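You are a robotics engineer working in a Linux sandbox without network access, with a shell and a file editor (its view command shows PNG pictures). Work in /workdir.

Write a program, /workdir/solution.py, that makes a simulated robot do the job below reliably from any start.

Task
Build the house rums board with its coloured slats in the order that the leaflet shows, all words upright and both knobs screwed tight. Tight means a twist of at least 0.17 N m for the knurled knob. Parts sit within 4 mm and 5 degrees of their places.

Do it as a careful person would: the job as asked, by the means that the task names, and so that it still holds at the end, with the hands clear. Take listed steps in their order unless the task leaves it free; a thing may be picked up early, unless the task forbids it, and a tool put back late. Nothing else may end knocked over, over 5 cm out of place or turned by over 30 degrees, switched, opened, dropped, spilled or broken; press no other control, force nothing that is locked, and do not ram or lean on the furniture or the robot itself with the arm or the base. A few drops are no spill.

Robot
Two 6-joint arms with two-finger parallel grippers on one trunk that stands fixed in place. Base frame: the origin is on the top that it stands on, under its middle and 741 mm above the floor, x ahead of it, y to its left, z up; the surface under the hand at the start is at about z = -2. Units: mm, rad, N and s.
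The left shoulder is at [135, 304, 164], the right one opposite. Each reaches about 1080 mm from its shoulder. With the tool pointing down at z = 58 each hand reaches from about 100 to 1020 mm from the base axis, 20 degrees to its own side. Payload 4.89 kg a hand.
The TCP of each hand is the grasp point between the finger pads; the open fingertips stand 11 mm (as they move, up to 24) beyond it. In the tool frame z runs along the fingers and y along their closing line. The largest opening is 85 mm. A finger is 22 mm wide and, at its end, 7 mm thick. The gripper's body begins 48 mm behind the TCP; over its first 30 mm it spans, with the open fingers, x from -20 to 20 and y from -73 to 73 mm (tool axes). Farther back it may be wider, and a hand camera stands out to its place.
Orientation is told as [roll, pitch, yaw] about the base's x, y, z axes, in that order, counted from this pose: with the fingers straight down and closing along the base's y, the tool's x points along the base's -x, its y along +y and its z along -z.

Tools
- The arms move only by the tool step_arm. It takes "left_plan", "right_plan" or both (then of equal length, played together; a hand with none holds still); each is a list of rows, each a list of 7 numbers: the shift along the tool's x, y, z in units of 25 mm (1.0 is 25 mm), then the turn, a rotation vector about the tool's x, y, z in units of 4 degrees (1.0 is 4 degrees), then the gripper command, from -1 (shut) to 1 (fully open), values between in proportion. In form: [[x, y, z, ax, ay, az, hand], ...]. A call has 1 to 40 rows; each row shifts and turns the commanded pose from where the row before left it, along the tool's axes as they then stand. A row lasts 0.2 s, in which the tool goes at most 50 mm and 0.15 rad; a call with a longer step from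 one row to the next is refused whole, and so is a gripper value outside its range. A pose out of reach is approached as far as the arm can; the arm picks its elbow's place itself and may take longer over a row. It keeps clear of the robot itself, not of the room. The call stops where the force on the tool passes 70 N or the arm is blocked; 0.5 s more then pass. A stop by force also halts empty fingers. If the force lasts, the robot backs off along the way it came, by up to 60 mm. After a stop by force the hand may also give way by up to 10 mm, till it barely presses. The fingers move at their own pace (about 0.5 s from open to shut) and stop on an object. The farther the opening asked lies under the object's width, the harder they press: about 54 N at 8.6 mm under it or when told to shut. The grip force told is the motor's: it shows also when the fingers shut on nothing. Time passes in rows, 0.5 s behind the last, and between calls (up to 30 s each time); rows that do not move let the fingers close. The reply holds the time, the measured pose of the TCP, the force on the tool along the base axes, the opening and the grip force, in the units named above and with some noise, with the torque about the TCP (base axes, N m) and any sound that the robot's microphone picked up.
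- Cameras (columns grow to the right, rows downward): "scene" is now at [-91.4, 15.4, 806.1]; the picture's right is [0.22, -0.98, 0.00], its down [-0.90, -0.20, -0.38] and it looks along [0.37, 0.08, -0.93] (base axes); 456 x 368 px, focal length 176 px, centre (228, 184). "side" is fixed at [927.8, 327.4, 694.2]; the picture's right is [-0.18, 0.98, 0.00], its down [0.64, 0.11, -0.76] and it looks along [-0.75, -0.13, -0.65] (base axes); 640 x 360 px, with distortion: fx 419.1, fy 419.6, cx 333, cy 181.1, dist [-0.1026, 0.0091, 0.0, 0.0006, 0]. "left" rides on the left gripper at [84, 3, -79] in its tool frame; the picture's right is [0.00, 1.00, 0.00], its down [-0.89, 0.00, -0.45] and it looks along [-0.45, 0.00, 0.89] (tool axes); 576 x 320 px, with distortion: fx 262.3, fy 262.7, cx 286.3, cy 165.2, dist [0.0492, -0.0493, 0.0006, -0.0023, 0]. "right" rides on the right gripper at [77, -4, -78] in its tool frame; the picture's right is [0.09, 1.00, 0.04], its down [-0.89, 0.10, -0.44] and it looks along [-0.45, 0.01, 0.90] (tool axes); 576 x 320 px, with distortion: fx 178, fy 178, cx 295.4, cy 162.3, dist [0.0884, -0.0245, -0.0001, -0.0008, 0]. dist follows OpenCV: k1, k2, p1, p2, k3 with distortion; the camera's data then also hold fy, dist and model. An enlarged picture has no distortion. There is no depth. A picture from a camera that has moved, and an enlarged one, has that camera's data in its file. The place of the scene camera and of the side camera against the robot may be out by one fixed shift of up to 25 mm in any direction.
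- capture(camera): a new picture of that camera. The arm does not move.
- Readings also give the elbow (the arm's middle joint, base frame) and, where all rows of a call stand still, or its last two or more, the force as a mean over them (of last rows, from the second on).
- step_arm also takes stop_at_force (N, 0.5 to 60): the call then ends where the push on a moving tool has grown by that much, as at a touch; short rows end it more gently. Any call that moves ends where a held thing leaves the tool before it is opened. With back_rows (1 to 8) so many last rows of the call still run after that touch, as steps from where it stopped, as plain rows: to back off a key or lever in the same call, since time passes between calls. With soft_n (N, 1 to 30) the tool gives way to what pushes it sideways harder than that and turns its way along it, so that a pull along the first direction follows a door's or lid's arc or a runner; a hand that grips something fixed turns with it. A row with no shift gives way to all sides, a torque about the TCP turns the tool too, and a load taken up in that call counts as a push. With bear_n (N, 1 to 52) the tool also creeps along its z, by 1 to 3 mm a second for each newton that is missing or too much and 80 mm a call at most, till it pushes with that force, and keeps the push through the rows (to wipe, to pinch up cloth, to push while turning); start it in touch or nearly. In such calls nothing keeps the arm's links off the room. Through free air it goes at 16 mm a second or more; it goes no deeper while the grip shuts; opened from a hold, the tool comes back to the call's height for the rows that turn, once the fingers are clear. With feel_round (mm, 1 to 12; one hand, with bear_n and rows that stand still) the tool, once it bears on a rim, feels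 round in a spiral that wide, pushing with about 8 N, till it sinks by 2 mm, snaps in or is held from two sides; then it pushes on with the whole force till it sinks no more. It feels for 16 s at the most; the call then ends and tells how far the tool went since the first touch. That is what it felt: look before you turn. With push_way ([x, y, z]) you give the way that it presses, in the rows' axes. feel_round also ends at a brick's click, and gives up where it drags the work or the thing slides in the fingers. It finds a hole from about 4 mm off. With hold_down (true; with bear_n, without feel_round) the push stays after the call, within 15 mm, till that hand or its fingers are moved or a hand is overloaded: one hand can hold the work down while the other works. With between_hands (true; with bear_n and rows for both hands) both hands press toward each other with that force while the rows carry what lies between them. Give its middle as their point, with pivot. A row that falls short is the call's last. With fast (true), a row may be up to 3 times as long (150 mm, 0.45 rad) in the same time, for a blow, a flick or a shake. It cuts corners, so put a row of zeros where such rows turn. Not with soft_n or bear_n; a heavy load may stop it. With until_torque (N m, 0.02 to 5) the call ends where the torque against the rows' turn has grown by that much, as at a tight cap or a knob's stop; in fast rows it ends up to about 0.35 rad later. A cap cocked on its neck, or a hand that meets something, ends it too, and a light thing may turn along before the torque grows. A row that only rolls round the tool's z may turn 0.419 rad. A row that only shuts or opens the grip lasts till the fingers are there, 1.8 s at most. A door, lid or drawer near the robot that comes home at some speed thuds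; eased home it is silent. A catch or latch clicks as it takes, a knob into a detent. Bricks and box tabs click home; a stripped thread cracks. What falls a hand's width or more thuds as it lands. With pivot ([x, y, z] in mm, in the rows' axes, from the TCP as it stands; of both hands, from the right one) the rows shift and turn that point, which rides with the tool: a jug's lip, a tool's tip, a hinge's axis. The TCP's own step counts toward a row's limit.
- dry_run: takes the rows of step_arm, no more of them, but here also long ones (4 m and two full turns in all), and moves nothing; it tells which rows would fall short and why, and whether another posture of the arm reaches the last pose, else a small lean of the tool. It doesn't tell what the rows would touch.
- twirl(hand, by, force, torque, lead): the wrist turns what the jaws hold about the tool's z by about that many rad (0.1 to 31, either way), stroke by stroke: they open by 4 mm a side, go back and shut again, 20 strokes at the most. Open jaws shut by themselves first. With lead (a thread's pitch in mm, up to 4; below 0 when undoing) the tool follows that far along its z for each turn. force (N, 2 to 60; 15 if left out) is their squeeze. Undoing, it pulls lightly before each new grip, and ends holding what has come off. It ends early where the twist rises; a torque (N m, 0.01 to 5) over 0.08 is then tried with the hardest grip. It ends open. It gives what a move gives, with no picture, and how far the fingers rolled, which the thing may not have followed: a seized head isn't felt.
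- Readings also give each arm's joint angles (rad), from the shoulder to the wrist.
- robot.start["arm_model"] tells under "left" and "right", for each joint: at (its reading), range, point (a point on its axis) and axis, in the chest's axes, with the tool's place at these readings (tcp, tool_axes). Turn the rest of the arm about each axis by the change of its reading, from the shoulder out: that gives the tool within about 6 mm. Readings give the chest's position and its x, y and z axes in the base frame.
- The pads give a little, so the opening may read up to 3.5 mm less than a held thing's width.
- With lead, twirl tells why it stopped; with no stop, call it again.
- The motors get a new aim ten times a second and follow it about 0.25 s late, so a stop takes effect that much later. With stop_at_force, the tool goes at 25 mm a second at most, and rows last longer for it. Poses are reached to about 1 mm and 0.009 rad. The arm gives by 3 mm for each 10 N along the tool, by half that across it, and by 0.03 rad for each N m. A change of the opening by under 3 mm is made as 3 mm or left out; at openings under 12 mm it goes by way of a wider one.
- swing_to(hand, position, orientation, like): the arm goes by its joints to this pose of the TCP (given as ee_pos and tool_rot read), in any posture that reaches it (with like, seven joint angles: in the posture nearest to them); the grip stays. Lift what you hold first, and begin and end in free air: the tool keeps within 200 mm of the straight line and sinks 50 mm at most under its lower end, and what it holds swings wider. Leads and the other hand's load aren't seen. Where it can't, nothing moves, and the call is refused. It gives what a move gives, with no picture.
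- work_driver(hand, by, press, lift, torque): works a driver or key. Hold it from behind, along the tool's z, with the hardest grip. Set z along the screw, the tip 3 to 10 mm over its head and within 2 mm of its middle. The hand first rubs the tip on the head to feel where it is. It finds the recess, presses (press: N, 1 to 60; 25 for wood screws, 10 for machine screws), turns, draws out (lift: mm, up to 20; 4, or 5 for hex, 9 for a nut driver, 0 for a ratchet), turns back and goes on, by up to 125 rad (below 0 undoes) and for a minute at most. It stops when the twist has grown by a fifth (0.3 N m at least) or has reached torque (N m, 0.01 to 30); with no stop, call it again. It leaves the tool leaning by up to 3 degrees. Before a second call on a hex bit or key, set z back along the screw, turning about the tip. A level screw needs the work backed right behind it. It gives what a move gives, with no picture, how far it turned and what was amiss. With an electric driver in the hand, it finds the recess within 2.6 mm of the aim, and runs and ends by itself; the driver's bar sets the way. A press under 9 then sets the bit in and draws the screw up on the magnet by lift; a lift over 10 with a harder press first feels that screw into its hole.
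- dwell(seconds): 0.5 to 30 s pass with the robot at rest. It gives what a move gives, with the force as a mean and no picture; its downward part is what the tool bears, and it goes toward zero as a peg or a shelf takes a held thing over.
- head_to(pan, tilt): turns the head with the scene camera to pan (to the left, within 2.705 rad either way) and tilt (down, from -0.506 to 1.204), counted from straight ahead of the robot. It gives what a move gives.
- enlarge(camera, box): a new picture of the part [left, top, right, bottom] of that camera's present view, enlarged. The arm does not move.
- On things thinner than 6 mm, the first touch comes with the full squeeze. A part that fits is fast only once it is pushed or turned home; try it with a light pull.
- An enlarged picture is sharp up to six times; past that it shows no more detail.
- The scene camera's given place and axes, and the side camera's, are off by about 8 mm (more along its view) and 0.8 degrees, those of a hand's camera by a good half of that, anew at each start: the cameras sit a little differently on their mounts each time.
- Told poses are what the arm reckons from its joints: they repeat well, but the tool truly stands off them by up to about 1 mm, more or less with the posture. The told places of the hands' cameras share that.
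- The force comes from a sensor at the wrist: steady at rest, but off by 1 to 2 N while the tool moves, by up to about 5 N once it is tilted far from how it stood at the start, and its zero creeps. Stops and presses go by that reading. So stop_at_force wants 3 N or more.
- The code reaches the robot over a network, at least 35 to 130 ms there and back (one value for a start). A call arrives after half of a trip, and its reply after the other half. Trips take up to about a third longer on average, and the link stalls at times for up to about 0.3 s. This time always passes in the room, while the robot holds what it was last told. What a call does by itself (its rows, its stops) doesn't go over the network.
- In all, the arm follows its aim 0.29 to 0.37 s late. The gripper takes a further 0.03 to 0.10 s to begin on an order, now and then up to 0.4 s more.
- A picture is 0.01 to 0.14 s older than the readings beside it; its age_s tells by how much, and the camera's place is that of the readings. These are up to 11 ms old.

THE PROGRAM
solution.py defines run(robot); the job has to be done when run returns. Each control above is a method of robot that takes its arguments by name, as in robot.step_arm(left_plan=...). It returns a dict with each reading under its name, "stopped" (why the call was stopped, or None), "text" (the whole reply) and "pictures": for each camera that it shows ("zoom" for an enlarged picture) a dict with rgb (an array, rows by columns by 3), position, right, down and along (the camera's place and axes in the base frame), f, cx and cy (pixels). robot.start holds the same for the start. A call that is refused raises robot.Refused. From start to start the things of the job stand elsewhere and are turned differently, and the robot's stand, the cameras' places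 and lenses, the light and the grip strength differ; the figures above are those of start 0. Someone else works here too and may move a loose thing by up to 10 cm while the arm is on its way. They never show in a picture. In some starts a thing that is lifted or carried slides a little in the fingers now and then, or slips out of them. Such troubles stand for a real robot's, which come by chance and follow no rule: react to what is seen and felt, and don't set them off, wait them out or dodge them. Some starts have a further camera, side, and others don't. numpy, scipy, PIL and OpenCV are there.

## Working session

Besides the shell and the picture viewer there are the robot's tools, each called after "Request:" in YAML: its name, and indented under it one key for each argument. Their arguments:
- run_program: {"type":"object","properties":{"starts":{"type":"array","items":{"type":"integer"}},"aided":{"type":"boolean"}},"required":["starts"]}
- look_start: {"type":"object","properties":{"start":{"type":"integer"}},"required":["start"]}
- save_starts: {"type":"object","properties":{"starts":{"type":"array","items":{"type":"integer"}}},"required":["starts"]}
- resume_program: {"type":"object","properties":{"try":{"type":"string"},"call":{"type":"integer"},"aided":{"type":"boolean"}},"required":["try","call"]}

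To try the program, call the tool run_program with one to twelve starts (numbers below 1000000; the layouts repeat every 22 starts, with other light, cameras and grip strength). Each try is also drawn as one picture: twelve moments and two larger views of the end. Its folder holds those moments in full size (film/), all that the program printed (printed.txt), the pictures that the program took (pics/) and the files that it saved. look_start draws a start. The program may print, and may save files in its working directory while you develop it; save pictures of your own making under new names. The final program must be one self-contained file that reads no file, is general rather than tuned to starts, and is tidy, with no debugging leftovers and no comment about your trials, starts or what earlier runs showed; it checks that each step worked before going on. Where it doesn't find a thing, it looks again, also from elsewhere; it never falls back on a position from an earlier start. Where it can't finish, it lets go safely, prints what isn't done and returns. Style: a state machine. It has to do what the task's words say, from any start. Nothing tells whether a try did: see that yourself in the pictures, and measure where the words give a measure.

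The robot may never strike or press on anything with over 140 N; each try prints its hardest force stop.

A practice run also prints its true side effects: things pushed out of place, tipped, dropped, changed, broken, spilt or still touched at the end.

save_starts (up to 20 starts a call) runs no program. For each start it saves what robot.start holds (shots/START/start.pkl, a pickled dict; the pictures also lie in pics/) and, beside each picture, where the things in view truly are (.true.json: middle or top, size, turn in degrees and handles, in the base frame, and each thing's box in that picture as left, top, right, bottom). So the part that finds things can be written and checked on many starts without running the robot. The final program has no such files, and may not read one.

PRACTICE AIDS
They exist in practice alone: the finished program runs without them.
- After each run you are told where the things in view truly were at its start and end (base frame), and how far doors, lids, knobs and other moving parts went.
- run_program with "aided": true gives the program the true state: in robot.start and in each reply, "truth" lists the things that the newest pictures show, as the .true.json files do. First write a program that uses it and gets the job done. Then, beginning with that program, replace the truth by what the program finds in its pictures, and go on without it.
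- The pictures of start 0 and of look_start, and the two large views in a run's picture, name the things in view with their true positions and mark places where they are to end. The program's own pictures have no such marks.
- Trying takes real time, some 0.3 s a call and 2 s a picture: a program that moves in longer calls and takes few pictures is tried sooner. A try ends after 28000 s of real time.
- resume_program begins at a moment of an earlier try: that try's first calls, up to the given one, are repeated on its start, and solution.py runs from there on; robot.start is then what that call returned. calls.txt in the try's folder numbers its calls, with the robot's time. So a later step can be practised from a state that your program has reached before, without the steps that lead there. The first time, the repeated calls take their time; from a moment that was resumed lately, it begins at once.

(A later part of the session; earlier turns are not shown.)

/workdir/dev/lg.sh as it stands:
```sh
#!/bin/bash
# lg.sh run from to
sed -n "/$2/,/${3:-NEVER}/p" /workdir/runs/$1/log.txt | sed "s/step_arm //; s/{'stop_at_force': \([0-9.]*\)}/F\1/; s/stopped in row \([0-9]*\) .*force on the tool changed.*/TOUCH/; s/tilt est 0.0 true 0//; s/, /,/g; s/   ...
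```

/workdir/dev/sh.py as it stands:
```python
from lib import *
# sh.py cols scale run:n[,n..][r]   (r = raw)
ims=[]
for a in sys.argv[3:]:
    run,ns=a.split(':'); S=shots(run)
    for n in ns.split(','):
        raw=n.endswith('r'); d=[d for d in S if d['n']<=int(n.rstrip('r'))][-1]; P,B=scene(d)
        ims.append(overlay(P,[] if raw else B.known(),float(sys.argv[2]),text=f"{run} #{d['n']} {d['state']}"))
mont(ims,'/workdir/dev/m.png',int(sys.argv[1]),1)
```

Request:
run_program:
  starts: [0,2,3,4,5,6,11,12,14,16,17,21]
  aided: true

```text
start 0: the program ran to its end; ended at 583 s after 311 calls; force stops 0; side effects: board banana is still touched; picture: runs/030_start0/film.png
truly, at the start (base frame, mm): board foot middle [329.0, 148.0, 18.0], turned 171.0 degrees; grooved post middle [304.0, -142.0, 112.0], turned 79.0 degrees; grooved post middle [371.0, -155.0, 112.0], turned -101.0 degrees; banana slat middle [323.0, 397.0, 19.0], turned -82.0 degrees; coffee slat middle [447.0, 414.0, 19.0], turned 98.0 degrees; coconut slat middle [488.0, 420.0, 19.0], turned 98.0 degrees; mint slat middle [364.0, 402.0, 19.0], turned -82.0 degrees; hibiscus slat middle [405.0, 408.0, 19.0], turned 98.0 degrees; title rail middle [33.0, 135.0, 12.0], turned 149.0 degrees; knurled knob middle [462.0, -12.0, 7.0], turned -138.0 degrees; knurled knob middle [215.0, 26.0, 7.0], turned -76.0 degrees; leaflet middle [658.0, 135.0, 133.0], turned -91.0 degrees; post block middle [338.0, -148.0, 15.0], turned -101.0 degrees; slat block middle [405.0, 408.0, 5.0], turned -82.0 degrees
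truly, at the end (base frame, mm): board foot middle [329.0, 148.0, 18.0], turned 171.0 degrees; grooved post middle [409.0, 136.0, 112.0], turned 171.0 degrees; grooved post middle [249.0, 161.0, 112.0], turned -9.0 degrees; banana slat middle [-142.0, 242.0, 25.0], turned 71.0 degrees; coffee slat middle [446.0, 414.0, 19.0], turned 98.0 degrees; coconut slat middle [487.0, 420.0, 19.0], turned 98.0 degrees; mint slat middle [162.0, -101.0, 12.0], turned -180.0 degrees; hibiscus slat middle [405.0, 408.0, 19.0], turned 98.0 degrees; title rail middle [33.0, 135.0, 12.0], turned 149.0 degrees; knurled knob middle [462.0, -13.0, 7.0], turned -139.0 degrees; knurled knob middle [215.0, 26.0, 7.0], turned -76.0 degrees
FORCED post 2; 107 offer post 2 Setback: the left arm: forced drop
DROP post from [390.  27. 372.] [([523.0, 57.0, 8.0], 169.0, 90), ([249.0, 161.0, 112.0], -9.0, 0)]
post 2 other hand; FORCED slat 1; 178 offer slat 1 Setback: the left arm: forced drop
DROP slat from [322. 399. 136.] [([333.0, 398.0, 16.0], -82.0, 90)]
slat 4 table; slat 1 other hand; 236 approach slat 1 Setback: the slat is not where it should be
slat 1 other hand; 254 approach slat 1 Setback: the slat is not where it should be
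264 make_room slat 1 Setback: no arm can take the slat to its place
272 make_room slat 1 Setback: no arm can take the slat to its place
280 make_room slat 1 Setback: no arm can take the slat to its place
288 make_room slat 1 Setback: no arm can take the slat to its place
296 make_room slat 1 Setback: no arm can take the slat to its place
304 make_room slat 1 Setback: no arm can take the slat to its place
Not done: slat 1, slat 2, slat 3, slat 4, slat 5, rail, knob 1, knob 2.
calls 311 t 583 real 848 cpu 108

start 2: the program ran to its end; ended at 956 s after 532 calls; force stops 0; side effects: board foot is still touched; board rail is still touched; picture: runs/030_start2/film.png
truly, at the start (base frame, mm): board foot middle [364.0, 14.0, 13.0], turned -79.0 degrees; grooved post middle [399.0, -293.0, 111.0], turned 104.0 degrees; grooved post middle [468.0, -276.0, 111.0], turned 102.0 degrees; mint slat middle [374.0, 248.0, 14.0], turned 84.0 degrees; hibiscus slat middle [246.0, 261.0, 14.0], turned 84.0 degrees; coconut slat middle [289.0, 257.0, 14.0], turned 84.0 degrees; banana slat middle [332.0, 253.0, 14.0], turned -96.0 degrees; coffee slat middle [203.0, 265.0, 14.0], turned -96.0 degrees; title rail middle [170.0, -246.0, 7.0], turned -89.0 degrees; knurled knob middle [529.0, 48.0, 2.0], turned -67.0 degrees; knurled knob middle [539.0, -55.0, 2.0], turned 23.0 degrees; leaflet middle [704.0, 57.0, 115.0], turned -91.0 degrees; post block middle [433.0, -285.0, 10.0], turned -76.0 degrees; slat block middle [289.0, 257.0, 0.0], turned -96.0 degrees
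truly, at the end (base frame, mm): board foot middle [364.0, 13.0, 13.0], turned -79.0 degrees; grooved post middle [348.0, 95.0, 110.0], turned -79.0 degrees; grooved post middle [380.0, -69.0, 110.0], turned 101.0 degrees; mint slat middle [364.0, 13.0, 48.0], turned 101.0 degrees; hibiscus slat middle [364.0, 12.0, 77.0], turned 101.0 degrees; coconut slat middle [365.0, 13.0, 106.0], turned 101.0 degrees; banana slat middle [365.0, 12.0, 136.0], turned -79.0 degrees; coffee slat middle [364.0, 14.0, 165.0], turned -79.0 degrees; title rail middle [478.0, -100.0, 195.0], turned 42.0 degrees; knurled knob middle [529.0, 48.0, 2.0], turned -67.0 degrees; knurled knob middle [539.0, -55.0, 2.0], turned 23.0 degrees; post block middle [433.0, -285.0, 10.0], turned -76.0 degrees; leaflet middle [704.0, 57.0, 115.0], turned -91.0 degrees
FORCED slat 2; 173 grasp slat 2 Setback: the right arm: forced drop
DROP slat from [245. 262.  51.] [([257.0, 260.0, 12.0], 84.0, 90)]
slat 3 table; slat 2 other hand; FORCED rail; 367 offer rail Setback: the left arm: forced drop
DROP rail from [ 193. -222.  301.] [([125.0, -246.0, 5.0], -103.0, 90)]
rail other hand; 402 approach rail Setback: the rail is not where it should be
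rail other hand; 420 approach rail Setback: the rail is not where it should be
rail other hand; 438 approach rail Setback: the rail is not where it should be
rail other hand; 456 approach rail Setback: the rail is not where it should be
rail other hand; 474 approach rail Setback: the rail is not where it should be
rail other hand; 492 approach rail Setback: the rail is not where it should be
rail other hand; 510 approach rail Setback: the rail is not where it should be
rail other hand; 528 approach rail Setback: the rail is not where it should be
Not done: rail, knob 1, knob 2.
calls 532 t 956 real 1314 cpu 135

start 3: the program ran to its end; ended at 1113 s after 509 calls; force stops 0; side effects: none; picture: runs/030_start3/film.png
truly, at the start (base frame, mm): board foot middle [396.0, 71.0, 17.0], turned 41.0 degrees; grooved post middle [309.0, -211.0, 112.0], turned 116.0 degrees; grooved post middle [371.0, -180.0, 112.0], turned -64.0 degrees; mint slat middle [382.0, 378.0, 18.0], turned 78.0 degrees; hibiscus slat middle [341.0, 386.0, 18.0], turned 78.0 degrees; coconut slat middle [464.0, 360.0, 18.0], turned 78.0 degrees; banana slat middle [423.0, 369.0, 18.0], turned -102.0 degrees; coffee slat middle [300.0, 395.0, 18.0], turned -102.0 degrees; title rail middle [123.0, 186.0, 11.0], turned 93.0 degrees; knurled knob middle [215.0, -58.0, 6.0], turned -175.0 degrees; knurled knob middle [287.0, -61.0, 6.0], turned -150.0 degrees; slat block middle [382.0, 378.0, 4.0], turned -102.0 degrees; leaflet middle [659.0, 167.0, 121.0], turned -87.0 degrees; post block middle [340.0, -195.0, 14.0], turned -64.0 degrees
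truly, at the end (base frame, mm): board foot middle [396.0, 71.0, 17.0], turned 41.0 degrees; grooved post middle [336.0, 17.0, 112.0], turned 41.0 degrees; grooved post middle [458.0, 124.0, 112.0], turned -138.0 degrees; mint slat middle [395.0, 70.0, 51.0], turned 42.0 degrees; hibiscus slat middle [395.0, 70.0, 80.0], turned 41.0 degrees; coconut slat middle [397.0, 71.0, 108.0], turned 41.0 degrees; banana slat middle [396.0, 71.0, 136.0], turned -139.0 degrees; coffee slat middle [396.0, 71.0, 165.0], turned -139.0 degrees; title rail middle [397.0, 71.0, 196.0], turned 42.0 degrees; knurled knob middle [333.0, 14.0, 219.0], turned 10.0 degrees; knurled knob middle [461.0, 127.0, 219.0], turned 2.0 degrees
FORCED slat 3; 199 offer slat 3 Setback: the left arm: forced drop
DROP slat from [445. 261. 299.] [([463.0, 241.0, 0.0], 54.0, 90)]
slat 3 other hand; FORCED rail; 331 offer rail Setback: the right arm: forced drop
DROP rail from [195. 175. 299.] [([160.0, 190.0, 9.0], 86.0, 90)]
rail other hand; FORCED knob 1; 405 offer knob 1 Setback: the left arm: forced drop
DROP knob from [319.  -8. 256.] [([321.0, -118.0, 6.0], -112.0, 0), ([287.0, -61.0, 6.0], -150.0, 0)]
The board is built.
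calls 509 t 1113 real 1551 cpu 131

start 4: the program ran to its end; ended at 615 s after 303 calls; force stops 0; side effects: none; picture: runs/030_start4/film.png
truly, at the start (base frame, mm): board foot middle [330.0, 96.0, 18.0], turned -68.0 degrees; grooved post middle [351.0, -161.0, 117.0], turned 98.0 degrees; grooved post middle [422.0, -151.0, 117.0], turned -82.0 degrees; mint slat middle [422.0, 422.0, 19.0], turned -80.0 degrees; coffee slat middle [465.0, 429.0, 19.0], turned -80.0 degrees; coconut slat middle [378.0, 414.0, 19.0], turned 100.0 degrees; banana slat middle [335.0, 407.0, 19.0], turned -80.0 degrees; hibiscus slat middle [292.0, 399.0, 19.0], turned -80.0 degrees; title rail middle [127.0, 82.0, 12.0], turned 62.0 degrees; knurled knob middle [184.0, -153.0, 7.0], turned -152.0 degrees; knurled knob middle [507.0, 129.0, 7.0], turned -177.0 degrees; slat block middle [378.0, 414.0, 5.0], turned -80.0 degrees; post block middle [386.0, -156.0, 15.0], turned -82.0 degrees; leaflet middle [662.0, 66.0, 124.0], turned -89.0 degrees
truly, at the end (base frame, mm): board foot middle [330.0, 96.0, 18.0], turned -68.0 degrees; grooved post middle [298.0, 175.0, 117.0], turned -68.0 degrees; grooved post middle [361.0, 17.0, 117.0], turned 112.0 degrees; mint slat middle [434.0, 425.0, 17.0], turned -80.0 degrees; coffee slat middle [465.0, 430.0, 19.0], turned -80.0 degrees; coconut slat middle [379.0, 414.0, 19.0], turned 100.0 degrees; banana slat middle [336.0, 407.0, 19.0], turned -80.0 degrees; hibiscus slat middle [292.0, 399.0, 19.0], turned -80.0 degrees; title rail middle [127.0, 82.0, 12.0], turned 62.0 degrees; knurled knob middle [184.0, -153.0, 7.0], turned -152.0 degrees; knurled knob middle [507.0, 129.0, 7.0], turned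 -177.0 degrees
FORCED post 2; 106 offer post 2 Setback: the right arm: forced drop
DROP post from [396. -99. 377.] [([298.0, 175.0, 117.0], -68.0, 0), ([300.0, -32.0, 9.0], -128.0, 90)]
post 2 other hand; FORCED slat 1; 178 offer slat 1 Setback: the left arm: forced drop
DROP slat from [422. 421. 137.] [([434.0, 425.0, 17.0], -80.0, 90)]
196 make_room slat 2 Setback: no arm can take the slat to its place
210 make_room slat 2 Setback: no arm can take the slat to its place
225 make_room slat 2 Setback: no arm can take the slat to its place
240 make_room slat 2 Setback: no arm can take the slat to its place
255 make_room slat 2 Setback: no arm can take the slat to its place
270 make_room slat 2 Setback: no arm can take the slat to its place
284 make_room slat 2 Setback: no arm can take the slat to its place
298 make_room slat 2 Setback: no arm can take the slat to its place
Not done: slat 1, slat 2, slat 3, slat 4, slat 5, rail, knob 1, knob 2.
calls 303 t 615 real 871 cpu 156

start 5: the program ran to its end; ended at 732 s after 319 calls; force stops 0; side effects: board post was dropped, not set down; picture: runs/030_start5/film.png
truly, at the start (base frame, mm): board foot middle [170.0, 25.0, 17.0], turned -93.0 degrees; grooved post middle [346.0, -120.0, 118.0], turned 49.0 degrees; grooved post middle [401.0, -167.0, 118.0], turned -131.0 degrees; banana slat middle [289.0, 303.0, 18.0], turned 97.0 degrees; coffee slat middle [333.0, 308.0, 18.0], turned 97.0 degrees; coconut slat middle [201.0, 293.0, 18.0], turned 97.0 degrees; hibiscus slat middle [245.0, 298.0, 18.0], turned 97.0 degrees; mint slat middle [377.0, 313.0, 18.0], turned 97.0 degrees; title rail middle [402.0, 44.0, 11.0], turned -101.0 degrees; knurled knob middle [213.0, -367.0,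 5.0], turned 69.0 degrees; knurled knob middle [347.0, -299.0, 5.0], turned 84.0 degrees; leaflet middle [632.0, -58.0, 123.0], turned -92.0 degrees; post block middle [373.0, -143.0, 14.0], turned -131.0 degrees; slat block middle [289.0, 303.0, 4.0], turned -83.0 degrees
truly, at the end (base frame, mm): board foot middle [170.0, 25.0, 17.0], turned -93.0 degrees; grooved post middle [400.0, 61.0, 110.0], turned -45.0 degrees; grooved post middle [310.0, -74.0, 110.0], turned -178.0 degrees; banana slat middle [289.0, 303.0, 18.0], turned 97.0 degrees; coffee slat middle [333.0, 308.0, 18.0], turned 97.0 degrees; coconut slat middle [201.0, 293.0, 18.0], turned 97.0 degrees; hibiscus slat middle [245.0, 298.0, 18.0], turned 97.0 degrees; mint slat middle [377.0, 313.0, 18.0], turned 97.0 degrees; title rail middle [460.0, -300.0, 11.0], turned 90.0 degrees; knurled knob middle [213.0, -367.0, 5.0], turned 69.0 degrees; knurled knob middle [347.0, -299.0, 5.0], turned 84.0 degrees
FORCED post 1; 75 offer post 1 Setback: the right arm: forced drop
DROP post from [305. -71. 379.] [([346.0, -120.0, 118.0], 49.0, 0), ([310.0, -73.0, 110.0], -178.0, 1)]
rail table; post 2 table; 141 make_room post 1 Setback: no arm can take the post to its place
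post 1 other hand; 177 approach post 1 Setback: the right arm: out of reach
194 make_room post 1 Setback: no arm can take the post to its place
247 examine post 1 Setback: the right arm: out of reach
264 examine post 1 Setback: the right arm: out of reach
281 examine post 1 Setback: the right arm: out of reach
298 examine post 1 Setback: the right arm: out of reach
315 examine post 1 Setback: the right arm: out of reach
Not done: post 1, post 2, slat 1, slat 2, slat 3, slat 4, slat 5, rail, knob 1, knob 2.
calls 319 t 732 real 1106 cpu 283

start 6: the program ran to its end; ended at 663 s after 325 calls; force stops 0; side effects: board coconut was dropped, not set down; picture: runs/030_start6/film.png
truly, at the start (base frame, mm): board foot middle [358.0, 99.0, 19.0], turned -87.0 degrees; grooved post middle [125.0, -171.0, 116.0], turned 74.0 degrees; grooved post middle [193.0, -191.0, 116.0], turned -106.0 degrees; banana slat middle [393.0, 386.0, 20.0], turned 95.0 degrees; coffee slat middle [307.0, 379.0, 20.0], turned 95.0 degrees; coconut slat middle [221.0, 371.0, 20.0], turned -85.0 degrees; hibiscus slat middle [264.0, 375.0, 20.0], turned 95.0 degrees; mint slat middle [350.0, 382.0, 20.0], turned -85.0 degrees; title rail middle [83.0, 138.0, 13.0], turned 146.0 degrees; knurled knob middle [353.0, -183.0, 7.0], turned -82.0 degrees; knurled knob middle [416.0, -56.0, 7.0], turned -71.0 degrees; leaflet middle [589.0, 113.0, 133.0], turned -93.0 degrees; slat block middle [307.0, 379.0, 6.0], turned -85.0 degrees; post block middle [159.0, -181.0, 16.0], turned -106.0 degrees
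truly, at the end (base frame, mm): 
FORCED slat 3; 198 offer slat 3 Setback: the right arm: forced drop
DROP slat from [249. 269. 300.] []
216 make_room slat 3 Setback: no arm can take the slat to its place
231 make_room slat 3 Setback: no arm can take the slat to its place
246 make_room slat 3 Setback: no arm can take the slat to its place
261 make_room slat 3 Setback: no arm can take the slat to its place
276 make_room slat 3 Setback: no arm can take the slat to its place
291 make_room slat 3 Setback: no arm can take the slat to its place
306 make_room slat 3 Setback: no arm can take the slat to its place
321 make_room slat 3 Setback: no arm can take the slat to its place
Not done: slat 3, slat 4, slat 5, rail, knob 1, knob 2.
calls 325 t 663 real 917 cpu 141

start 11: the program ran to its end; ended at 1056 s after 475 calls; force stops 0; side effects: board rail was dropped, not set down; picture: runs/030_start11/film.png
truly, at the start (base frame, mm): board foot middle [286.0, 76.0, 14.0], turned -177.0 degrees; grooved post middle [223.0, -247.0, 113.0], turned 90.0 degrees; grooved post middle [295.0, -247.0, 113.0], turned -90.0 degrees; coffee slat middle [122.0, 250.0, 15.0], turned -74.0 degrees; hibiscus slat middle [164.0, 262.0, 15.0], turned 106.0 degrees; coconut slat middle [249.0, 286.0, 15.0], turned 106.0 degrees; mint slat middle [80.0, 238.0, 15.0], turned 106.0 degrees; banana slat middle [206.0, 274.0, 15.0], turned -74.0 degrees; title rail middle [159.0, -83.0, 8.0], turned 161.0 degrees; knurled knob middle [231.0, -152.0, 2.0], turned -103.0 degrees; knurled knob middle [106.0, -206.0, 2.0], turned 148.0 degrees; leaflet middle [551.0, -3.0, 130.0], turned -84.0 degrees
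truly, at the end (base frame, mm): board foot middle [286.0, 76.0, 14.0], turned -178.0 degrees; grooved post middle [201.0, 73.0, 113.0], turned 2.0 degrees; grooved post middle [371.0, 80.0, 113.0], turned -178.0 degrees; coffee slat middle [285.0, 76.0, 49.0], turned -178.0 degrees; hibiscus slat middle [284.0, 76.0, 79.0], turned 2.0 degrees; coconut slat middle [287.0, 76.0, 109.0], turned 3.0 degrees; mint slat middle [286.0, 76.0, 139.0], turned 3.0 degrees; banana slat middle [285.0, 76.0, 169.0], turned -177.0 degrees; title rail middle [286.0, 77.0, 201.0], turned -178.0 degrees; knurled knob middle [375.0, 80.0, 225.0], turned -178.0 degrees; knurled knob middle [197.0, 73.0, 225.0], turned -54.0 degrees
FORCED slat 3; 199 offer slat 3 Setback: the right arm: forced drop
DROP slat from [263. 244. 300.] []
FORCED rail; FORCED knob 1; 349 offer knob 1 Setback: the left arm: forced drop
DROP knob from [204. -79. 291.] [([226.0, -156.0, 2.0], -104.0, 0), ([532.0, -343.0, 5.0], -137.0, 90)]
knob 1 table; The board is built.
calls 475 t 1056 real 1526 cpu 111

start 12: the program ran to its end; ended at 1170 s after 523 calls; force stops 0; side effects: none; picture: runs/030_start12/film.png
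truly, at the start (base frame, mm): board foot middle [288.0, -2.0, 15.0], turned 88.0 degrees; grooved post middle [384.0, -135.0, 110.0], turned -92.0 degrees; grooved post middle [452.0, -134.0, 110.0], turned -89.0 degrees; hibiscus slat middle [267.0, 242.0, 16.0], turned 85.0 degrees; mint slat middle [184.0, 249.0, 16.0], turned 85.0 degrees; banana slat middle [350.0, 235.0, 16.0], turned 85.0 degrees; coconut slat middle [309.0, 239.0, 16.0], turned -95.0 degrees; coffee slat middle [226.0, 245.0, 16.0], turned -95.0 degrees; title rail middle [139.0, 30.0, 10.0], turned 80.0 degrees; knurled knob middle [463.0, 46.0, 4.0], turned -67.0 degrees; knurled knob middle [357.0, -244.0, 4.0], turned -140.0 degrees; leaflet middle [638.0, -25.0, 128.0], turned -96.0 degrees; post block middle [418.0, -134.0, 13.0], turned -89.0 degrees; slat block middle [267.0, 242.0, 3.0], turned -95.0 degrees
truly, at the end (base frame, mm): board foot middle [288.0, -1.0, 15.0], turned 87.0 degrees; grooved post middle [292.0, 81.0, 110.0], turned -94.0 degrees; grooved post middle [283.0, -82.0, 110.0], turned 87.0 degrees; hibiscus slat middle [287.0, -1.0, 49.0], turned -93.0 degrees; mint slat middle [288.0, -2.0, 78.0], turned 87.0 degrees; banana slat middle [288.0, 0.0, 106.0], turned 87.0 degrees; coconut slat middle [288.0, -1.0, 134.0], turned -93.0 degrees; coffee slat middle [288.0, -1.0, 163.0], turned -93.0 degrees; title rail middle [287.0, 0.0, 193.0], turned 87.0 degrees; knurled knob middle [292.0, 84.0, 217.0], turned -175.0 degrees; knurled knob middle [283.0, -86.0, 216.0], turned 174.0 degrees
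FORCED post 1; 75 offer post 1 Setback: the right arm: forced drop
DROP post from [ 440. -122.  372.] [([384.0, -135.0, 110.0], -92.0, 0), ([439.0, -124.0, 137.0], -77.0, 0)]
FORCED slat 1; 196 offer slat 1 Setback: the right arm: forced drop
DROP slat from [337.  55. 300.] [([400.0, 68.0, -1.0], 86.0, 90)]
slat 1 other hand; FORCED knob 2; 458 grasp knob 2 Setback: the left arm: forced drop
DROP knob from [463.  47.  39.] [([462.0, 47.0, 4.0], -67.0, 0), ([284.0, -86.0, 216.0], 174.0, 0)]
The board is built.
calls 523 t 1170 real 1682 cpu 131

start 14: the program ran to its end; ended at 684 s after 383 calls; force stops 0; side effects: none; picture: runs/030_start14/film.png
truly, at the start (base frame, mm): board foot middle [365.0, 153.0, 15.0], turned -139.0 degrees; grooved post middle [242.0, -140.0, 110.0], turned 64.0 degrees; grooved post middle [304.0, -169.0, 110.0], turned -116.0 degrees; mint slat middle [438.0, 419.0, 15.0], turned 65.0 degrees; hibiscus slat middle [324.0, 472.0, 15.0], turned -115.0 degrees; coconut slat middle [400.0, 437.0, 15.0], turned 65.0 degrees; banana slat middle [476.0, 401.0, 15.0], turned 65.0 degrees; coffee slat middle [362.0, 454.0, 15.0], turned -115.0 degrees; title rail middle [100.0, 205.0, 9.0], turned -112.0 degrees; knurled knob middle [504.0, -88.0, 4.0], turned -116.0 degrees; knurled knob middle [457.0, -27.0, 4.0], turned 40.0 degrees; slat block middle [400.0, 437.0, 2.0], turned -115.0 degrees; leaflet middle [658.0, 12.0, 138.0], turned -95.0 degrees; post block middle [273.0, -155.0, 12.0], turned -116.0 degrees
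truly, at the end (base frame, mm): board foot middle [365.0, 153.0, 15.0], turned -138.0 degrees; grooved post middle [427.0, 208.0, 110.0], turned -138.0 degrees; grooved post middle [303.0, 98.0, 110.0], turned 42.0 degrees; mint slat middle [364.0, 152.0, 49.0], turned 42.0 degrees; hibiscus slat middle [361.0, 150.0, 104.0], turned -138.0 degrees; coconut slat middle [399.0, 437.0, 15.0], turned 65.0 degrees; banana slat middle [476.0, 401.0, 15.0], turned 65.0 degrees; coffee slat middle [361.0, 454.0, 15.0], turned -115.0 degrees; title rail middle [100.0, 205.0, 9.0], turned -112.0 degrees; knurled knob middle [504.0, -88.0, 4.0], turned -116.0 degrees; knurled knob middle [457.0, -27.0, 4.0], turned 40.0 degrees
FORCED post 1; 76 offer post 1 Setback: the right arm: forced drop
DROP post from [ 304. -170.  209.] [([242.0, -140.0, 110.0], 64.0, 0), ([304.0, -170.0, 110.0], -116.0, 0)]
104 offer post 1 Setback: the right arm: stopped in row 26 (right hand): the held thing left the tool; the commanded pose is now the measured one
DROP post from [274.  42. 373.] [([242.0, -140.0, 110.0], 64.0, 0), ([371.0, -103.0, 6.0], 41.0, 90)]
post 1 other hand; 287 check slat 2 Setback: the slat is not where it should be
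301 make_room slat 2 Setback: no arm can take the slat to its place
315 make_room slat 2 Setback: no arm can take the slat to its place
342 make_room slat 2 Setback: no arm can take the slat to its place
356 make_room slat 2 Setback: no arm can take the slat to its place
373 examine slat 2 Setback: the right arm: out of reach
375 survey slat 2 Setback: the right arm: out of reach
377 survey slat 2 Setback: the right arm: out of reach
379 survey slat 2 Setback: the right arm: out of reach
Not done: slat 2, slat 3, slat 4, slat 5, rail, knob 1, knob 2.
calls 383 t 684 real 1011 cpu 192

start 16: the program ran to its end; ended at 1394 s after 635 calls; force stops 0; side effects: none; picture: runs/030_start16/film.png
truly, at the start (base frame, mm): board foot middle [379.0, -124.0, 20.0], turned -101.0 degrees; grooved post middle [421.0, -348.0, 122.0], turned 62.0 degrees; grooved post middle [486.0, -383.0, 122.0], turned -118.0 degrees; banana slat middle [193.0, 154.0, 21.0], turned 116.0 degrees; coffee slat middle [314.0, 214.0, 21.0], turned -64.0 degrees; coconut slat middle [153.0, 134.0, 21.0], turned -64.0 degrees; hibiscus slat middle [233.0, 174.0, 21.0], turned -64.0 degrees; mint slat middle [274.0, 194.0, 21.0], turned -64.0 degrees; title rail middle [253.0, -278.0, 14.0], turned 95.0 degrees; knurled knob middle [197.0, -60.0, 8.0], turned 48.0 degrees; knurled knob middle [114.0, -241.0, 8.0], turned -31.0 degrees; leaflet middle [664.0, -95.0, 137.0], turned -88.0 degrees; post block middle [454.0, -365.0, 17.0], turned -118.0 degrees
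truly, at the end (base frame, mm): board foot middle [379.0, -124.0, 20.0], turned -102.0 degrees; grooved post middle [397.0, -38.0, 123.0], turned -102.0 degrees; grooved post middle [362.0, -209.0, 123.0], turned 78.0 degrees; banana slat middle [379.0, -125.0, 57.0], turned 78.0 degrees; coffee slat middle [379.0, -124.0, 88.0], turned -102.0 degrees; coconut slat middle [379.0, -124.0, 118.0], turned -102.0 degrees; hibiscus slat middle [379.0, -123.0, 149.0], turned -102.0 degrees; mint slat middle [379.0, -125.0, 180.0], turned -102.0 degrees; title rail middle [379.0, -124.0, 213.0], turned 78.0 degrees; knurled knob middle [398.0, -35.0, 238.0], turned -128.0 degrees; knurled knob middle [361.0, -213.0, 238.0], turned 125.0 degrees
FORCED slat 5; 257 offer slat 5 Setback: the right arm: forced drop
DROP slat from [332.  19. 300.] [([336.0, 1.0, 2.0], -107.0, 90)]
slat 5 other hand; FORCED rail; 328 offer rail Setback: the left arm: forced drop
DROP rail from [ 318. -140.  300.] [([211.0, -141.0, 12.0], 76.0, 90)]
rail other hand; FORCED knob 1; 400 offer knob 1 Setback: the left arm: forced drop
DROP knob from [ 409. -188.  277.] [([197.0, -60.0, 8.0], 48.0, 0), ([532.0, -115.0, 8.0], 31.0, 180)]
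418 make_room knob 1 Setback: no arm can take the knob to its place
knob 1 table; knob 1 table; The board is built.
calls 635 t 1394 real 1854 cpu 176

start 17: the program ran to its end; ended at 545 s after 432 calls; force stops 0; side effects: none; picture: runs/030_start17/film.png
truly, at the start (base frame, mm): board foot middle [337.0, 99.0, 13.0], turned -158.0 degrees; grooved post middle [263.0, -118.0, 107.0], turned 89.0 degrees; grooved post middle [331.0, -120.0, 107.0], turned 91.0 degrees; mint slat middle [288.0, 357.0, 14.0], turned -100.0 degrees; hibiscus slat middle [247.0, 364.0, 14.0], turned -100.0 degrees; coffee slat middle [369.0, 342.0, 14.0], turned 80.0 degrees; banana slat middle [329.0, 349.0, 14.0], turned 80.0 degrees; coconut slat middle [410.0, 334.0, 14.0], turned 80.0 degrees; title rail middle [92.0, 108.0, 7.0], turned -83.0 degrees; knurled knob middle [400.0, -92.0, 2.0], turned -59.0 degrees; knurled knob middle [135.0, -86.0, 2.0], turned -61.0 degrees; leaflet middle [613.0, 242.0, 131.0], turned -88.0 degrees; post block middle [297.0, -119.0, 10.0], turned -91.0 degrees; slat block middle [329.0, 349.0, 1.0], turned -100.0 degrees
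truly, at the end (base frame, mm): board foot middle [326.0, 105.0, 13.0], turned -154.0 degrees; grooved post middle [399.0, 141.0, 107.0], turned -154.0 degrees; grooved post middle [254.0, 69.0, 107.0], turned 26.0 degrees; mint slat middle [325.0, 104.0, 47.0], turned -153.0 degrees; hibiscus slat middle [325.0, 105.0, 75.0], turned 26.0 degrees; coffee slat middle [446.0, -234.0, 7.0], turned 45.0 degrees; banana slat middle [327.0, 349.0, 14.0], turned 80.0 degrees; coconut slat middle [409.0, 335.0, 14.0], turned 80.0 degrees; title rail middle [92.0, 108.0, 7.0], turned -83.0 degrees; knurled knob middle [400.0, -92.0, 2.0], turned -59.0 degrees; knurled knob middle [135.0, -86.0, 2.0], turned -61.0 degrees
245 align slat 3 Setback: the foot is not where it was
354 insert slat 3 Setback: the slat does not go in
slat 3 table; 368 set_down slat 3 Setback: the slat does not stand on the table
slat 3 table; 382 set_down slat 3 Setback: the slat does not stand on the table
390 make_room slat 3 Setback: no arm can take the slat to its place
398 make_room slat 3 Setback: no arm can take the slat to its place
406 make_room slat 3 Setback: no arm can take the slat to its place
414 make_room slat 3 Setback: no arm can take the slat to its place
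422 make_room slat 3 Setback: no arm can take the slat to its place
slat 3 table; Not done: slat 3, slat 4, slat 5, rail, knob 1, knob 2.
calls 432 t 544 real 814 cpu 76

start 21: the program ran to its end; ended at 1204 s after 637 calls; force stops 0; side effects: none; picture: runs/030_start21/film.png
truly, at the start (base frame, mm): board foot middle [288.0, 62.0, 13.0], turned 81.0 degrees; grooved post middle [251.0, -156.0, 109.0], turned 110.0 degrees; grooved post middle [316.0, -131.0, 109.0], turned -70.0 degrees; hibiscus slat middle [492.0, 355.0, 14.0], turned -94.0 degrees; mint slat middle [535.0, 353.0, 14.0], turned -94.0 degrees; banana slat middle [408.0, 361.0, 14.0], turned -94.0 degrees; coconut slat middle [365.0, 363.0, 14.0], turned -94.0 degrees; coffee slat middle [450.0, 358.0, 14.0], turned 86.0 degrees; title rail middle [464.0, 118.0, 8.0], turned -82.0 degrees; knurled knob middle [152.0, 19.0, 2.0], turned -96.0 degrees; knurled knob middle [386.0, -28.0, 2.0], turned 46.0 degrees; leaflet middle [671.0, 60.0, 116.0], turned -91.0 degrees; slat block middle [450.0, 358.0, 1.0], turned -94.0 degrees; post block middle [284.0, -144.0, 10.0], turned -70.0 degrees
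truly, at the end (base frame, mm): board foot middle [288.0, 62.0, 13.0], turned 81.0 degrees; grooved post middle [275.0, -19.0, 109.0], turned 80.0 degrees; grooved post middle [301.0, 143.0, 109.0], turned -99.0 degrees; hibiscus slat middle [288.0, 61.0, 48.0], turned 81.0 degrees; mint slat middle [288.0, 62.0, 77.0], turned 80.0 degrees; banana slat middle [288.0, 61.0, 106.0], turned 81.0 degrees; coconut slat middle [288.0, 62.0, 134.0], turned 80.0 degrees; coffee slat middle [288.0, 63.0, 163.0], turned -99.0 degrees; title rail middle [288.0, 61.0, 194.0], turned -99.0 degrees; knurled knob middle [479.0, -297.0, 2.0], turned -119.0 degrees; knurled knob middle [274.0, -23.0, 218.0], turned -138.0 degrees
FORCED post 1; 75 offer post 1 Setback: the left arm: forced drop
DROP post from [273. -91. 374.] [([266.0, -120.0, 137.0], 103.0, 1), ([316.0, -131.0, 109.0], -70.0, 0)]
FORCED slat 1; 185 offer slat 1 Setback: the left arm: forced drop
DROP slat from [470. 273. 299.] [([456.0, 267.0, 11.0], -141.0, 80)]
slat 1 other hand; 402 grasp knob 1 Setback: the knob is not where it was
FORCED knob 1; 421 offer knob 1 Setback: the left arm: forced drop
DROP knob from [222.  63. 291.] [([-55.0, -334.0, 2.0], 106.0, 180), ([386.0, -28.0, 2.0], 46.0, 0)]
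542 make_room knob 2 Setback: no arm can take the knob to its place
knob 2 table; 565 set_down knob 2 Setback: the knob does not stand on the table
knob 2 table; 579 set_down knob 2 Setback: the knob does not stand on the table
587 make_room knob 2 Setback: no arm can take the knob to its place
595 make_room knob 2 Setback: no arm can take the knob to its place
603 make_room knob 2 Setback: no arm can take the knob to its place
611 make_room knob 2 Setback: no arm can take the knob to its place
619 make_room knob 2 Setback: no arm can take the knob to its place
627 make_room knob 2 Setback: no arm can take the knob to its place
knob 2 table; Not done: knob 2.
calls 637 t 1204 real 1663 cpu 185
```

```bash
cd /workdir
W=170 dev/lg.sh 030_start17 "== approach slat 3" "#262" | head -70
```

```text
== approach slat 3 call 185 t 289
 #186 l [370.7,362.4,111.4] [0.003,0.0,1.4] [-0.1,-0.2,0.2] [0.02,-0.01,-0.01] 26.0
 refine slat block 0.82 moved [-1.3 -0.7 0.] [0. 0. 0.] ERR [-1.3 0.3 0.] yaw 0.0 slat
 search slat block 0.82 moved [-0. -0. 0.] [0. 0. -0.] ERR [-1.3 0.3 0.] yaw 0.0 slat
 refine slat 0.89 moved [0.3 0.1 -0.] [0. 0. 0.1] ERR [-0.2 0.5 0.] yaw 0.1 coff
== grasp slat 3 call 188 t 297
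 #189 l F5 [371.6,359.3,36.6] [0.002,0.0,1.396] [-0.5,-0.4,0.1] [0.05,-0.06,0.0] 26.0
 refine slat block 0.69 moved [-0.3 -0.2 -0.] [0. 0. 0.1] ERR [-1.6 0.1 0.] yaw 0.1 slat
 search slat block 0.69 moved [-0. 0. 0.] [0. 0. 0.] ERR [-1.6 0.1 0.] yaw 0.1 slat
 refine slat 0.85 moved [0.2 0.1 -0.] [0. 0. -0.1] ERR [-0.3 0.5 0.] yaw 0.1 coff
 #192 l [371.3,359.3,36.5] [0.003,0.0,1.395] [-2.3,0.0,-0.5] [0.04,-0.07,-0.06] 6.9
 #193 l [371.4,359.4,72.7] [0.002,0.0,1.396] [0.0,-0.4,-1.1] [0.07,0.01,-0.01] 6.4
== carry slat 3 call 193 t 306
== offer slat 3 call 193 t 306
 #195 l [374.4,56.1,282.7] [-0.007,-0.002,0.391] [0.5,-0.4,0.1] [0.07,0.07,-0.01] 6.4
 refine foot 0.62 moved [-0.9 -0.8 0.] [0. 0. -0.3] ERR [-0.8 0.7 0.4] yaw -0.4 boar
 search foot 0.62 moved [-0. -0. 0.] [0. 0. -0.] ERR [-0.8 0.7 0.4] yaw -0.4 boar
 refine foot 0.62 moved [0. 0.1 0.] [0. 0. 0.2] ERR [-0.8 0.8 0.4] yaw -0.2 boar
 inhand slat ['0.86','0.72'] moved [3.3 -0.3 -0.9] [-0.1 0. 0.2] ERR [3.4 -0.2 -0.7] yaw -0.4 tilt est 0.5 true 0 coff
 #198 l [350.3,105.7,282.1] [-0.007,-0.002,0.384] [0.5,-0.5,-0.4] [0.07,0.06,-0.01] 6.4
== align slat 3 call 198 t 312
 #199 l F5 [349.4,105.2,221.9] [-0.007,0.0,0.384] [-0.6,-0.3,0.1] [0.05,-0.08,0.01] 6.4
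 confirm ['0.59','0.83']
 refine foot 0.68 moved [-0.3 -0.5 0.] [0. 0. 0.] ERR [-1. 0.3 0.4] yaw -0.2 boar
 inhand slat ['0.86','0.86','0.51'] moved [1.7 0.2 -0.3] [0.1 0. 0.1] ERR [5.1 0.2 -0.8] yaw 0.3 tilt est 0.3 true 0 coff
== insert slat 3 call 202 t 316
 #203 l F5 [347.4,104.2,217.7] [-0.007,-0.002,0.382] [0.0,0.0,0.8] [0.01,0.0,0.0] 6.4
 #204 l F4 [347.3,103.8,212.7] [-0.007,0.0,0.382] [-0.8,0.0,0.4] [0.0,-0.07,-0.01] 6.4 TOUCH
 #205 l F8 [347.2,103.6,211.8] [-0.005,0.002,0.382] [-0.3,0.2,0.8] [-0.06,0.03,-0.01] 6.4 TOUCH
 #206 l [347.5,103.6,218.4] [-0.005,0.0,0.382] [0.0,0.6,-0.8] [-0.07,0.0,-0.02] 6.4
== align slat 3 call 206 t 321
 #207 l F5 [348.4,104.7,221.4] [-0.005,0.0,0.382] [-0.3,0.0,0.3] [0.0,-0.04,-0.01] 6.4
 confirm ['0.59','0.83']
 refine foot 0.69 moved [0.2 0.4 0.] [0. 0. 0.] ERR [-0.8 0.7 0.4] yaw -0.2 boar
 inhand slat ['0.86','0.86','0.50'] moved [1. 0.2 -0.5] [0.1 0.6 0.1] ERR [6. -0.1 -1.7] yaw 0.2 tilt est 0.6 true 1 coff
== insert slat 3 call 210 t 322
 #211 l F5 [346.2,103.5,217.8] [-0.007,0.0,0.382] [-1.0,-0.4,-0.1] [0.06,-0.14,0.0] 6.4
 #212 l F4 [346.8,103.4,211.4] [-0.005,0.004,0.382] [-0.2,0.2,0.9] [-0.06,0.07,0.0] 6.4 TOUCH
 #213 l F8 [346.6,102.8,210.3] [-0.005,0.002,0.382] [-0.4,-0.2,-0.5] [0.03,-0.05,-0.01] 6.4 TOUCH
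 #214 l [347.1,103.3,219.3] [0.002,-0.002,0.382] [-0.2,0.0,-1.0] [0.0,-0.01,-0.01] 6.4
== align slat 3 call 214 t 327
 #215 l F5 [347.0,103.9,221.1] [0.002,-0.002,0.382] [-0.2,0.3,-1.2] [-0.04,-0.03,-0.01] 6.4
 confirm ['0.54','0.82']
 refine foot 0.64 moved [-0.9 -0.1 0.] [0. 0. 0.] ERR [-1.8 0.5 0.4] yaw -0.2 boar
 inhand slat ['0.82','0.82','0.47'] moved [1.3 -0.2 -0.7] [0.1 0.8 0.1] ERR [7.3 0.2 -2.6] yaw 0.3 tilt est 1.4 true 2 coff
 #219 l F5 [344.1,102.6,222.2] [-0.009,-0.028,0.373] [1.1,0.2,0.1] [0.02,0.04,0.01] 6.4
== insert slat 3 call 219 t 330
 #220 l F5 [341.9,102.2,219.3] [-0.007,-0.028,0.373] [3.0,1.6,0.7] [-0.01,-0.09,0.0] 6.4
 #221 l F4 [342.8,102.1,212.6] [-0.009,-0.028,0.375] [3.7,1.5,0.6] [0.0,-0.01,-0.01] 6.4 TOUCH
 #222 l F8 [342.7,102.3,212.1] [-0.01,-0.021,0.375] [3.4,1.3,0.0] [0.01,-0.09,0.03] 6.4 TOUCH
 #223 l [341.6,102.1,219.1] [-0.003,-0.031,0.368] [3.3,1.8,-1.5] [-0.06,-0.16,0.02] 6.4
== align slat 3 call 223 t 334
 #224 l F5 [343.6,102.1,223.4] [-0.004,-0.026,0.368] [0.1,0.1,0.0] [-0.01,-0.03,-0.01] 6.4
 confirm ['0.41','0.57']
 refine foot 0.45 moved [-1.7 -1.4 0.] [0. 0. 0.] ERR [-2.4 1.9 0.4] yaw 1.8 boar
 inhand slat ['0.78','0.79','0.56'] moved [3.3 -0.2 3.5] [-0.3 -2. 0.] ERR [10. -0.4 0.3] yaw 0.6 tilt est 2.1 true 1 coff
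 #228 l F5 [341.1,100.1,218.0] [0.001,0.009,0.368] [3.2,1.7,-0.5] [-0.03,-0.07,0.0] 6.4
== insert slat 3 call 228 t 337
 #229 l F5 [343.0,100.5,216.1] [0.003,0.01,0.368] [3.2,1.1,0.9] [0.05,-0.04,0.0] 6.4
 #230 l F4 [343.9,100.6,208.6] [0.001,0.01,0.368] [2.1,1.0,2.1] [-0.01,-0.06,0.0] 6.4 TOUCH
 #231 l F8 [343.7,101.0,207.0] [-0.002,0.017,0.368] [2.8,1.1,0.0] [-0.03,-0.08,0.04] 6.4 TOUCH
 #232 l [343.1,100.4,216.3] [0.0,0.009,0.368] [2.7,0.8,-0.9] [0.12,-0.19,-0.01] 6.4
== align slat 3 call 232 t 342
 #233 l F5 [341.6,99.9,218.0] [0.0,0.009,0.37] [3.4,0.6,-1.6] [0.11,-0.13,0.03] 6.4
 confirm ['0.37','0.55']
 refine foot 0.48 moved [0.6 -0.5 0.] [0. 0. 0.] ERR [-0.9 1. -0.6] yaw 1.8 boar
 inhand slat ['0.80','0.80','0.55'] moved [3.9 0.1 3.2] [-0.3 -1.6 -0.1] ERR [14. 0.3 2.3] yaw 0.5 tilt est 1.7 true 5 coff
 #237 l F5 [338.8,98.4,215.5] [0.006,0.035,0.377] [2.6,1.3,0.5] [-0.09,-0.1,0.05] 6.4
== insert slat 3 call 237 t 344
 #238 l F5 [338.6,94.9,212.2] [0.005,0.038,0.375] [-0.3,0.3,0.5] [-0.04,-0.04,0.0] 6.4
```

```bash
cd /workdir && W=170 dev/lg.sh 030_start14 "== grasp slat 2" "== recover slat 2" | head -60
```

```text
== grasp slat 2 call 238 t 414
 #239 l F5 [331.1,489.1,37.0] [0.0,-0.003,1.129] [-0.2,0.2,0.6] [-0.04,-0.02,0.0] 25.6
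 refine slat block 0.82 moved [-0.4 -0.3 0.] [0. 0. -0.2] ERR [-1.1 -0.8 0.8] yaw -0.5 slat
 search slat block 0.82 moved [0. 0. -0.] [0. 0. 0.] ERR [-1.1 -0.8 0.8] yaw -0.5 slat
 refine slat 0.87 moved [-0.1 0.2 0.] [0. 0. 0.1] ERR [-0. -0.2 0.8] yaw -0.2 hibi
 #242 l [331.1,489.2,37.1] [0.0,-0.003,1.129] [-0.2,0.3,0.7] [-0.01,-0.02,0.0] 6.8
 #243 l [330.9,489.1,72.7] [0.0,-0.003,1.129] [0.1,0.5,-0.4] [-0.08,0.01,-0.02] 6.8
== carry slat 2 call 243 t 423
== offer slat 2 call 243 t 423
 #245 l [417.2,123.9,283.2] [0.0,0.0,0.724] [0.2,0.2,0.4] [-0.05,0.03,0.0] 6.8
 refine foot 0.70 moved [0.3 0.5 0.] [0. 0. -0.2] ERR [0.6 -0. 0.2] yaw 0.2 boar
 search foot 0.70 moved [0. 0. 0.] [0. 0. -0.] ERR [0.6 -0. 0.2] yaw 0.2 boar
 refine foot 0.70 moved [0. -0. 0.] [0. 0. 0.1] ERR [0.6 -0. 0.2] yaw 0.3 boar
 inhand slat ['0.85','0.67'] moved [3.3 0.1 -12.6] [-0. -2. -0.2] ERR [2.1 -0.4 -1.7] yaw 0.3 tilt est 1.8 true 5 hibi
 #248 l [379.0,165.2,295.2] [-0.002,0.028,0.724] [0.2,0.4,0.2] [-0.05,0.01,-0.02] 6.8
== align slat 2 call 248 t 430
 #249 l F5 [378.2,165.2,233.3] [-0.002,0.028,0.724] [-0.1,0.3,0.5] [-0.05,-0.01,0.0] 6.8
 confirm ['0.68','0.82']
 refine foot 0.77 moved [-0.8 -0.3 0.] [0. 0. 0.] ERR [-0.2 -0.3 0.2] yaw 0.3 boar
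 inhand slat ['0.73','0.72','0.69'] moved [1.9 -0.4 1.7] [-0.2 -1.3 -0.] ERR [3.6 0.2 0.6] yaw 0.3 tilt est 1.5 true 3 hibi
 #253 l F5 [378.6,164.4,231.1] [0.009,0.054,0.724] [0.4,0.6,0.4] [-0.08,0.05,0.0] 6.8
== insert slat 2 call 253 t 435
 #254 l F5 [377.3,162.8,227.6] [0.009,0.054,0.724] [0.3,0.9,0.6] [-0.14,0.03,0.01] 6.8
 #255 l F4 [377.3,162.8,224.1] [0.008,0.059,0.724] [0.7,1.0,-0.2] [-0.05,0.01,-0.01] 6.8 TOUCH
 #256 l [377.6,162.9,229.1] [0.008,0.059,0.724] [0.6,0.3,-0.2] [-0.05,0.08,-0.02] 6.8
== align slat 2 call 256 t 438
 #257 l F5 [377.5,164.1,231.2] [0.002,0.054,0.724] [0.4,0.3,0.6] [-0.06,0.04,-0.01] 6.8
 confirm ['0.70','0.83']
 refine foot 0.75 moved [0.3 -0.4 0.] [0. 0. 0.] ERR [0.1 -0.7 0.2] yaw 0.3 boar
 inhand slat ['0.73','0.71','0.67'] moved [2.1 -0.2 -0.6] [-0.1 0.5 0.] ERR [6.5 -0.1 -0.5] yaw 0.3 tilt est 0.5 true 2 hibi
== insert slat 2 call 260 t 439
 #261 l F5 [376.6,162.9,228.8] [0.002,0.054,0.724] [0.1,0.4,0.2] [-0.06,0.01,0.01] 6.8
 #262 l F4 [375.4,161.5,226.5] [0.002,0.054,0.724] [0.5,0.5,0.8] [-0.11,0.09,-0.01] 6.8 TOUCH
 #263 l [375.8,162.8,230.7] [0.002,0.052,0.724] [0.4,0.5,0.0] [-0.09,0.06,0.0] 6.8
== align slat 2 call 263 t 443
 #264 l F5 [376.5,161.7,231.8] [0.002,0.054,0.724] [0.3,0.4,0.1] [-0.08,0.03,-0.01] 6.8
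 confirm ['0.62','0.83']
 refine foot 0.73 moved [-0.4 0.5 0.] [0. 0. 0.] ERR [-0.3 -0.2 0.2] yaw 0.3 boar
 inhand slat ['0.70','0.70','0.65'] moved [5. 0.1 1.8] [-0.1 -2.6 -0.1] ERR [10.6 -0.2 0.3] yaw 0.3 tilt est 2.1 true 1 hibi
 #268 l F5 [373.8,161.0,230.2] [0.007,0.082,0.724] [2.7,2.4,-1.1] [0.12,-0.16,0.0] 6.8
== insert slat 2 call 268 t 445
 #269 l F5 [371.3,158.4,227.1] [0.007,0.091,0.725] [3.3,3.1,1.8] [0.0,0.05,-0.01] 6.8
 #270 l F4 [371.7,159.1,223.6] [0.007,0.089,0.724] [3.2,3.0,1.5] [0.02,-0.03,-0.02] 6.8 TOUCH
 #271 l [371.4,158.4,227.3] [0.007,0.082,0.725] [3.1,3.0,-2.0] [0.11,-0.19,-0.01] 6.8
== align slat 2 call 271 t 448
 #272 l F5 [373.0,160.2,229.8] [0.007,0.082,0.725] [2.9,2.8,-1.4] [0.13,-0.23,-0.02] 6.8
 confirm ['0.50','0.69']
 refine foot 0.60 moved [-1.8 0. 0.] [0. 0. 0.] ERR [-2.2 -0.2 0.2] yaw 0.3 boar
 inhand slat ['0.73','0.72','0.63'] moved [-0.5 0.2 -0.7] [-0.1 -1.6 0.] ERR [9.6 0.2 -0.1] yaw -0.6 tilt est 2.1 true 1 hibi
 #276 l F5 [372.9,159.2,230.4] [0.006,0.112,0.724] [2.6,3.1,-1.3] [0.12,-0.24,-0.02] 6.8
== insert slat 2 call 276 t 451
 #277 l F5 [375.1,161.4,228.0] [0.01,0.122,0.726] [2.9,2.7,0.0] [0.01,-0.07,0.01] 6.8
 #278 l F4 [375.2,161.8,219.7] [0.011,0.126,0.726] [2.1,2.4,1.6] [-0.13,0.0,0.03] 6.8 TOUCH
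 #279 l F8 [374.5,162.0,130.9] [0.011,0.126,0.726] [1.7,0.7,2.0] [-0.01,0.02,0.01] 6.8 TOUCH
== release slat 2 call 279 t 458
 confirm ['0.53','0.74']
 #282 l [374.4,162.0,130.9] [0.011,0.126,0.726] [0.4,-0.1,0.7] [0.0,0.05,-0.01] 26.0
 #283 l [374.8,162.2,256.9] [0.011,0.124,0.726] [-0.1,0.3,0.1] [-0.05,-0.03,0.0] 26.0
== check slat 2 call 283 t 462
 #285 l [446.5,58.6,316.6] [0.005,-0.447,2.293] [0.3,0.3,2.3] [-0.18,-0.03,0.02] 84.8
```

```bash
cd /workdir/dev && python3 sh.py 3 1 030_start17:196,197,200,202 030_start14:246,247,250,251,252
```

```text
(no output)
```

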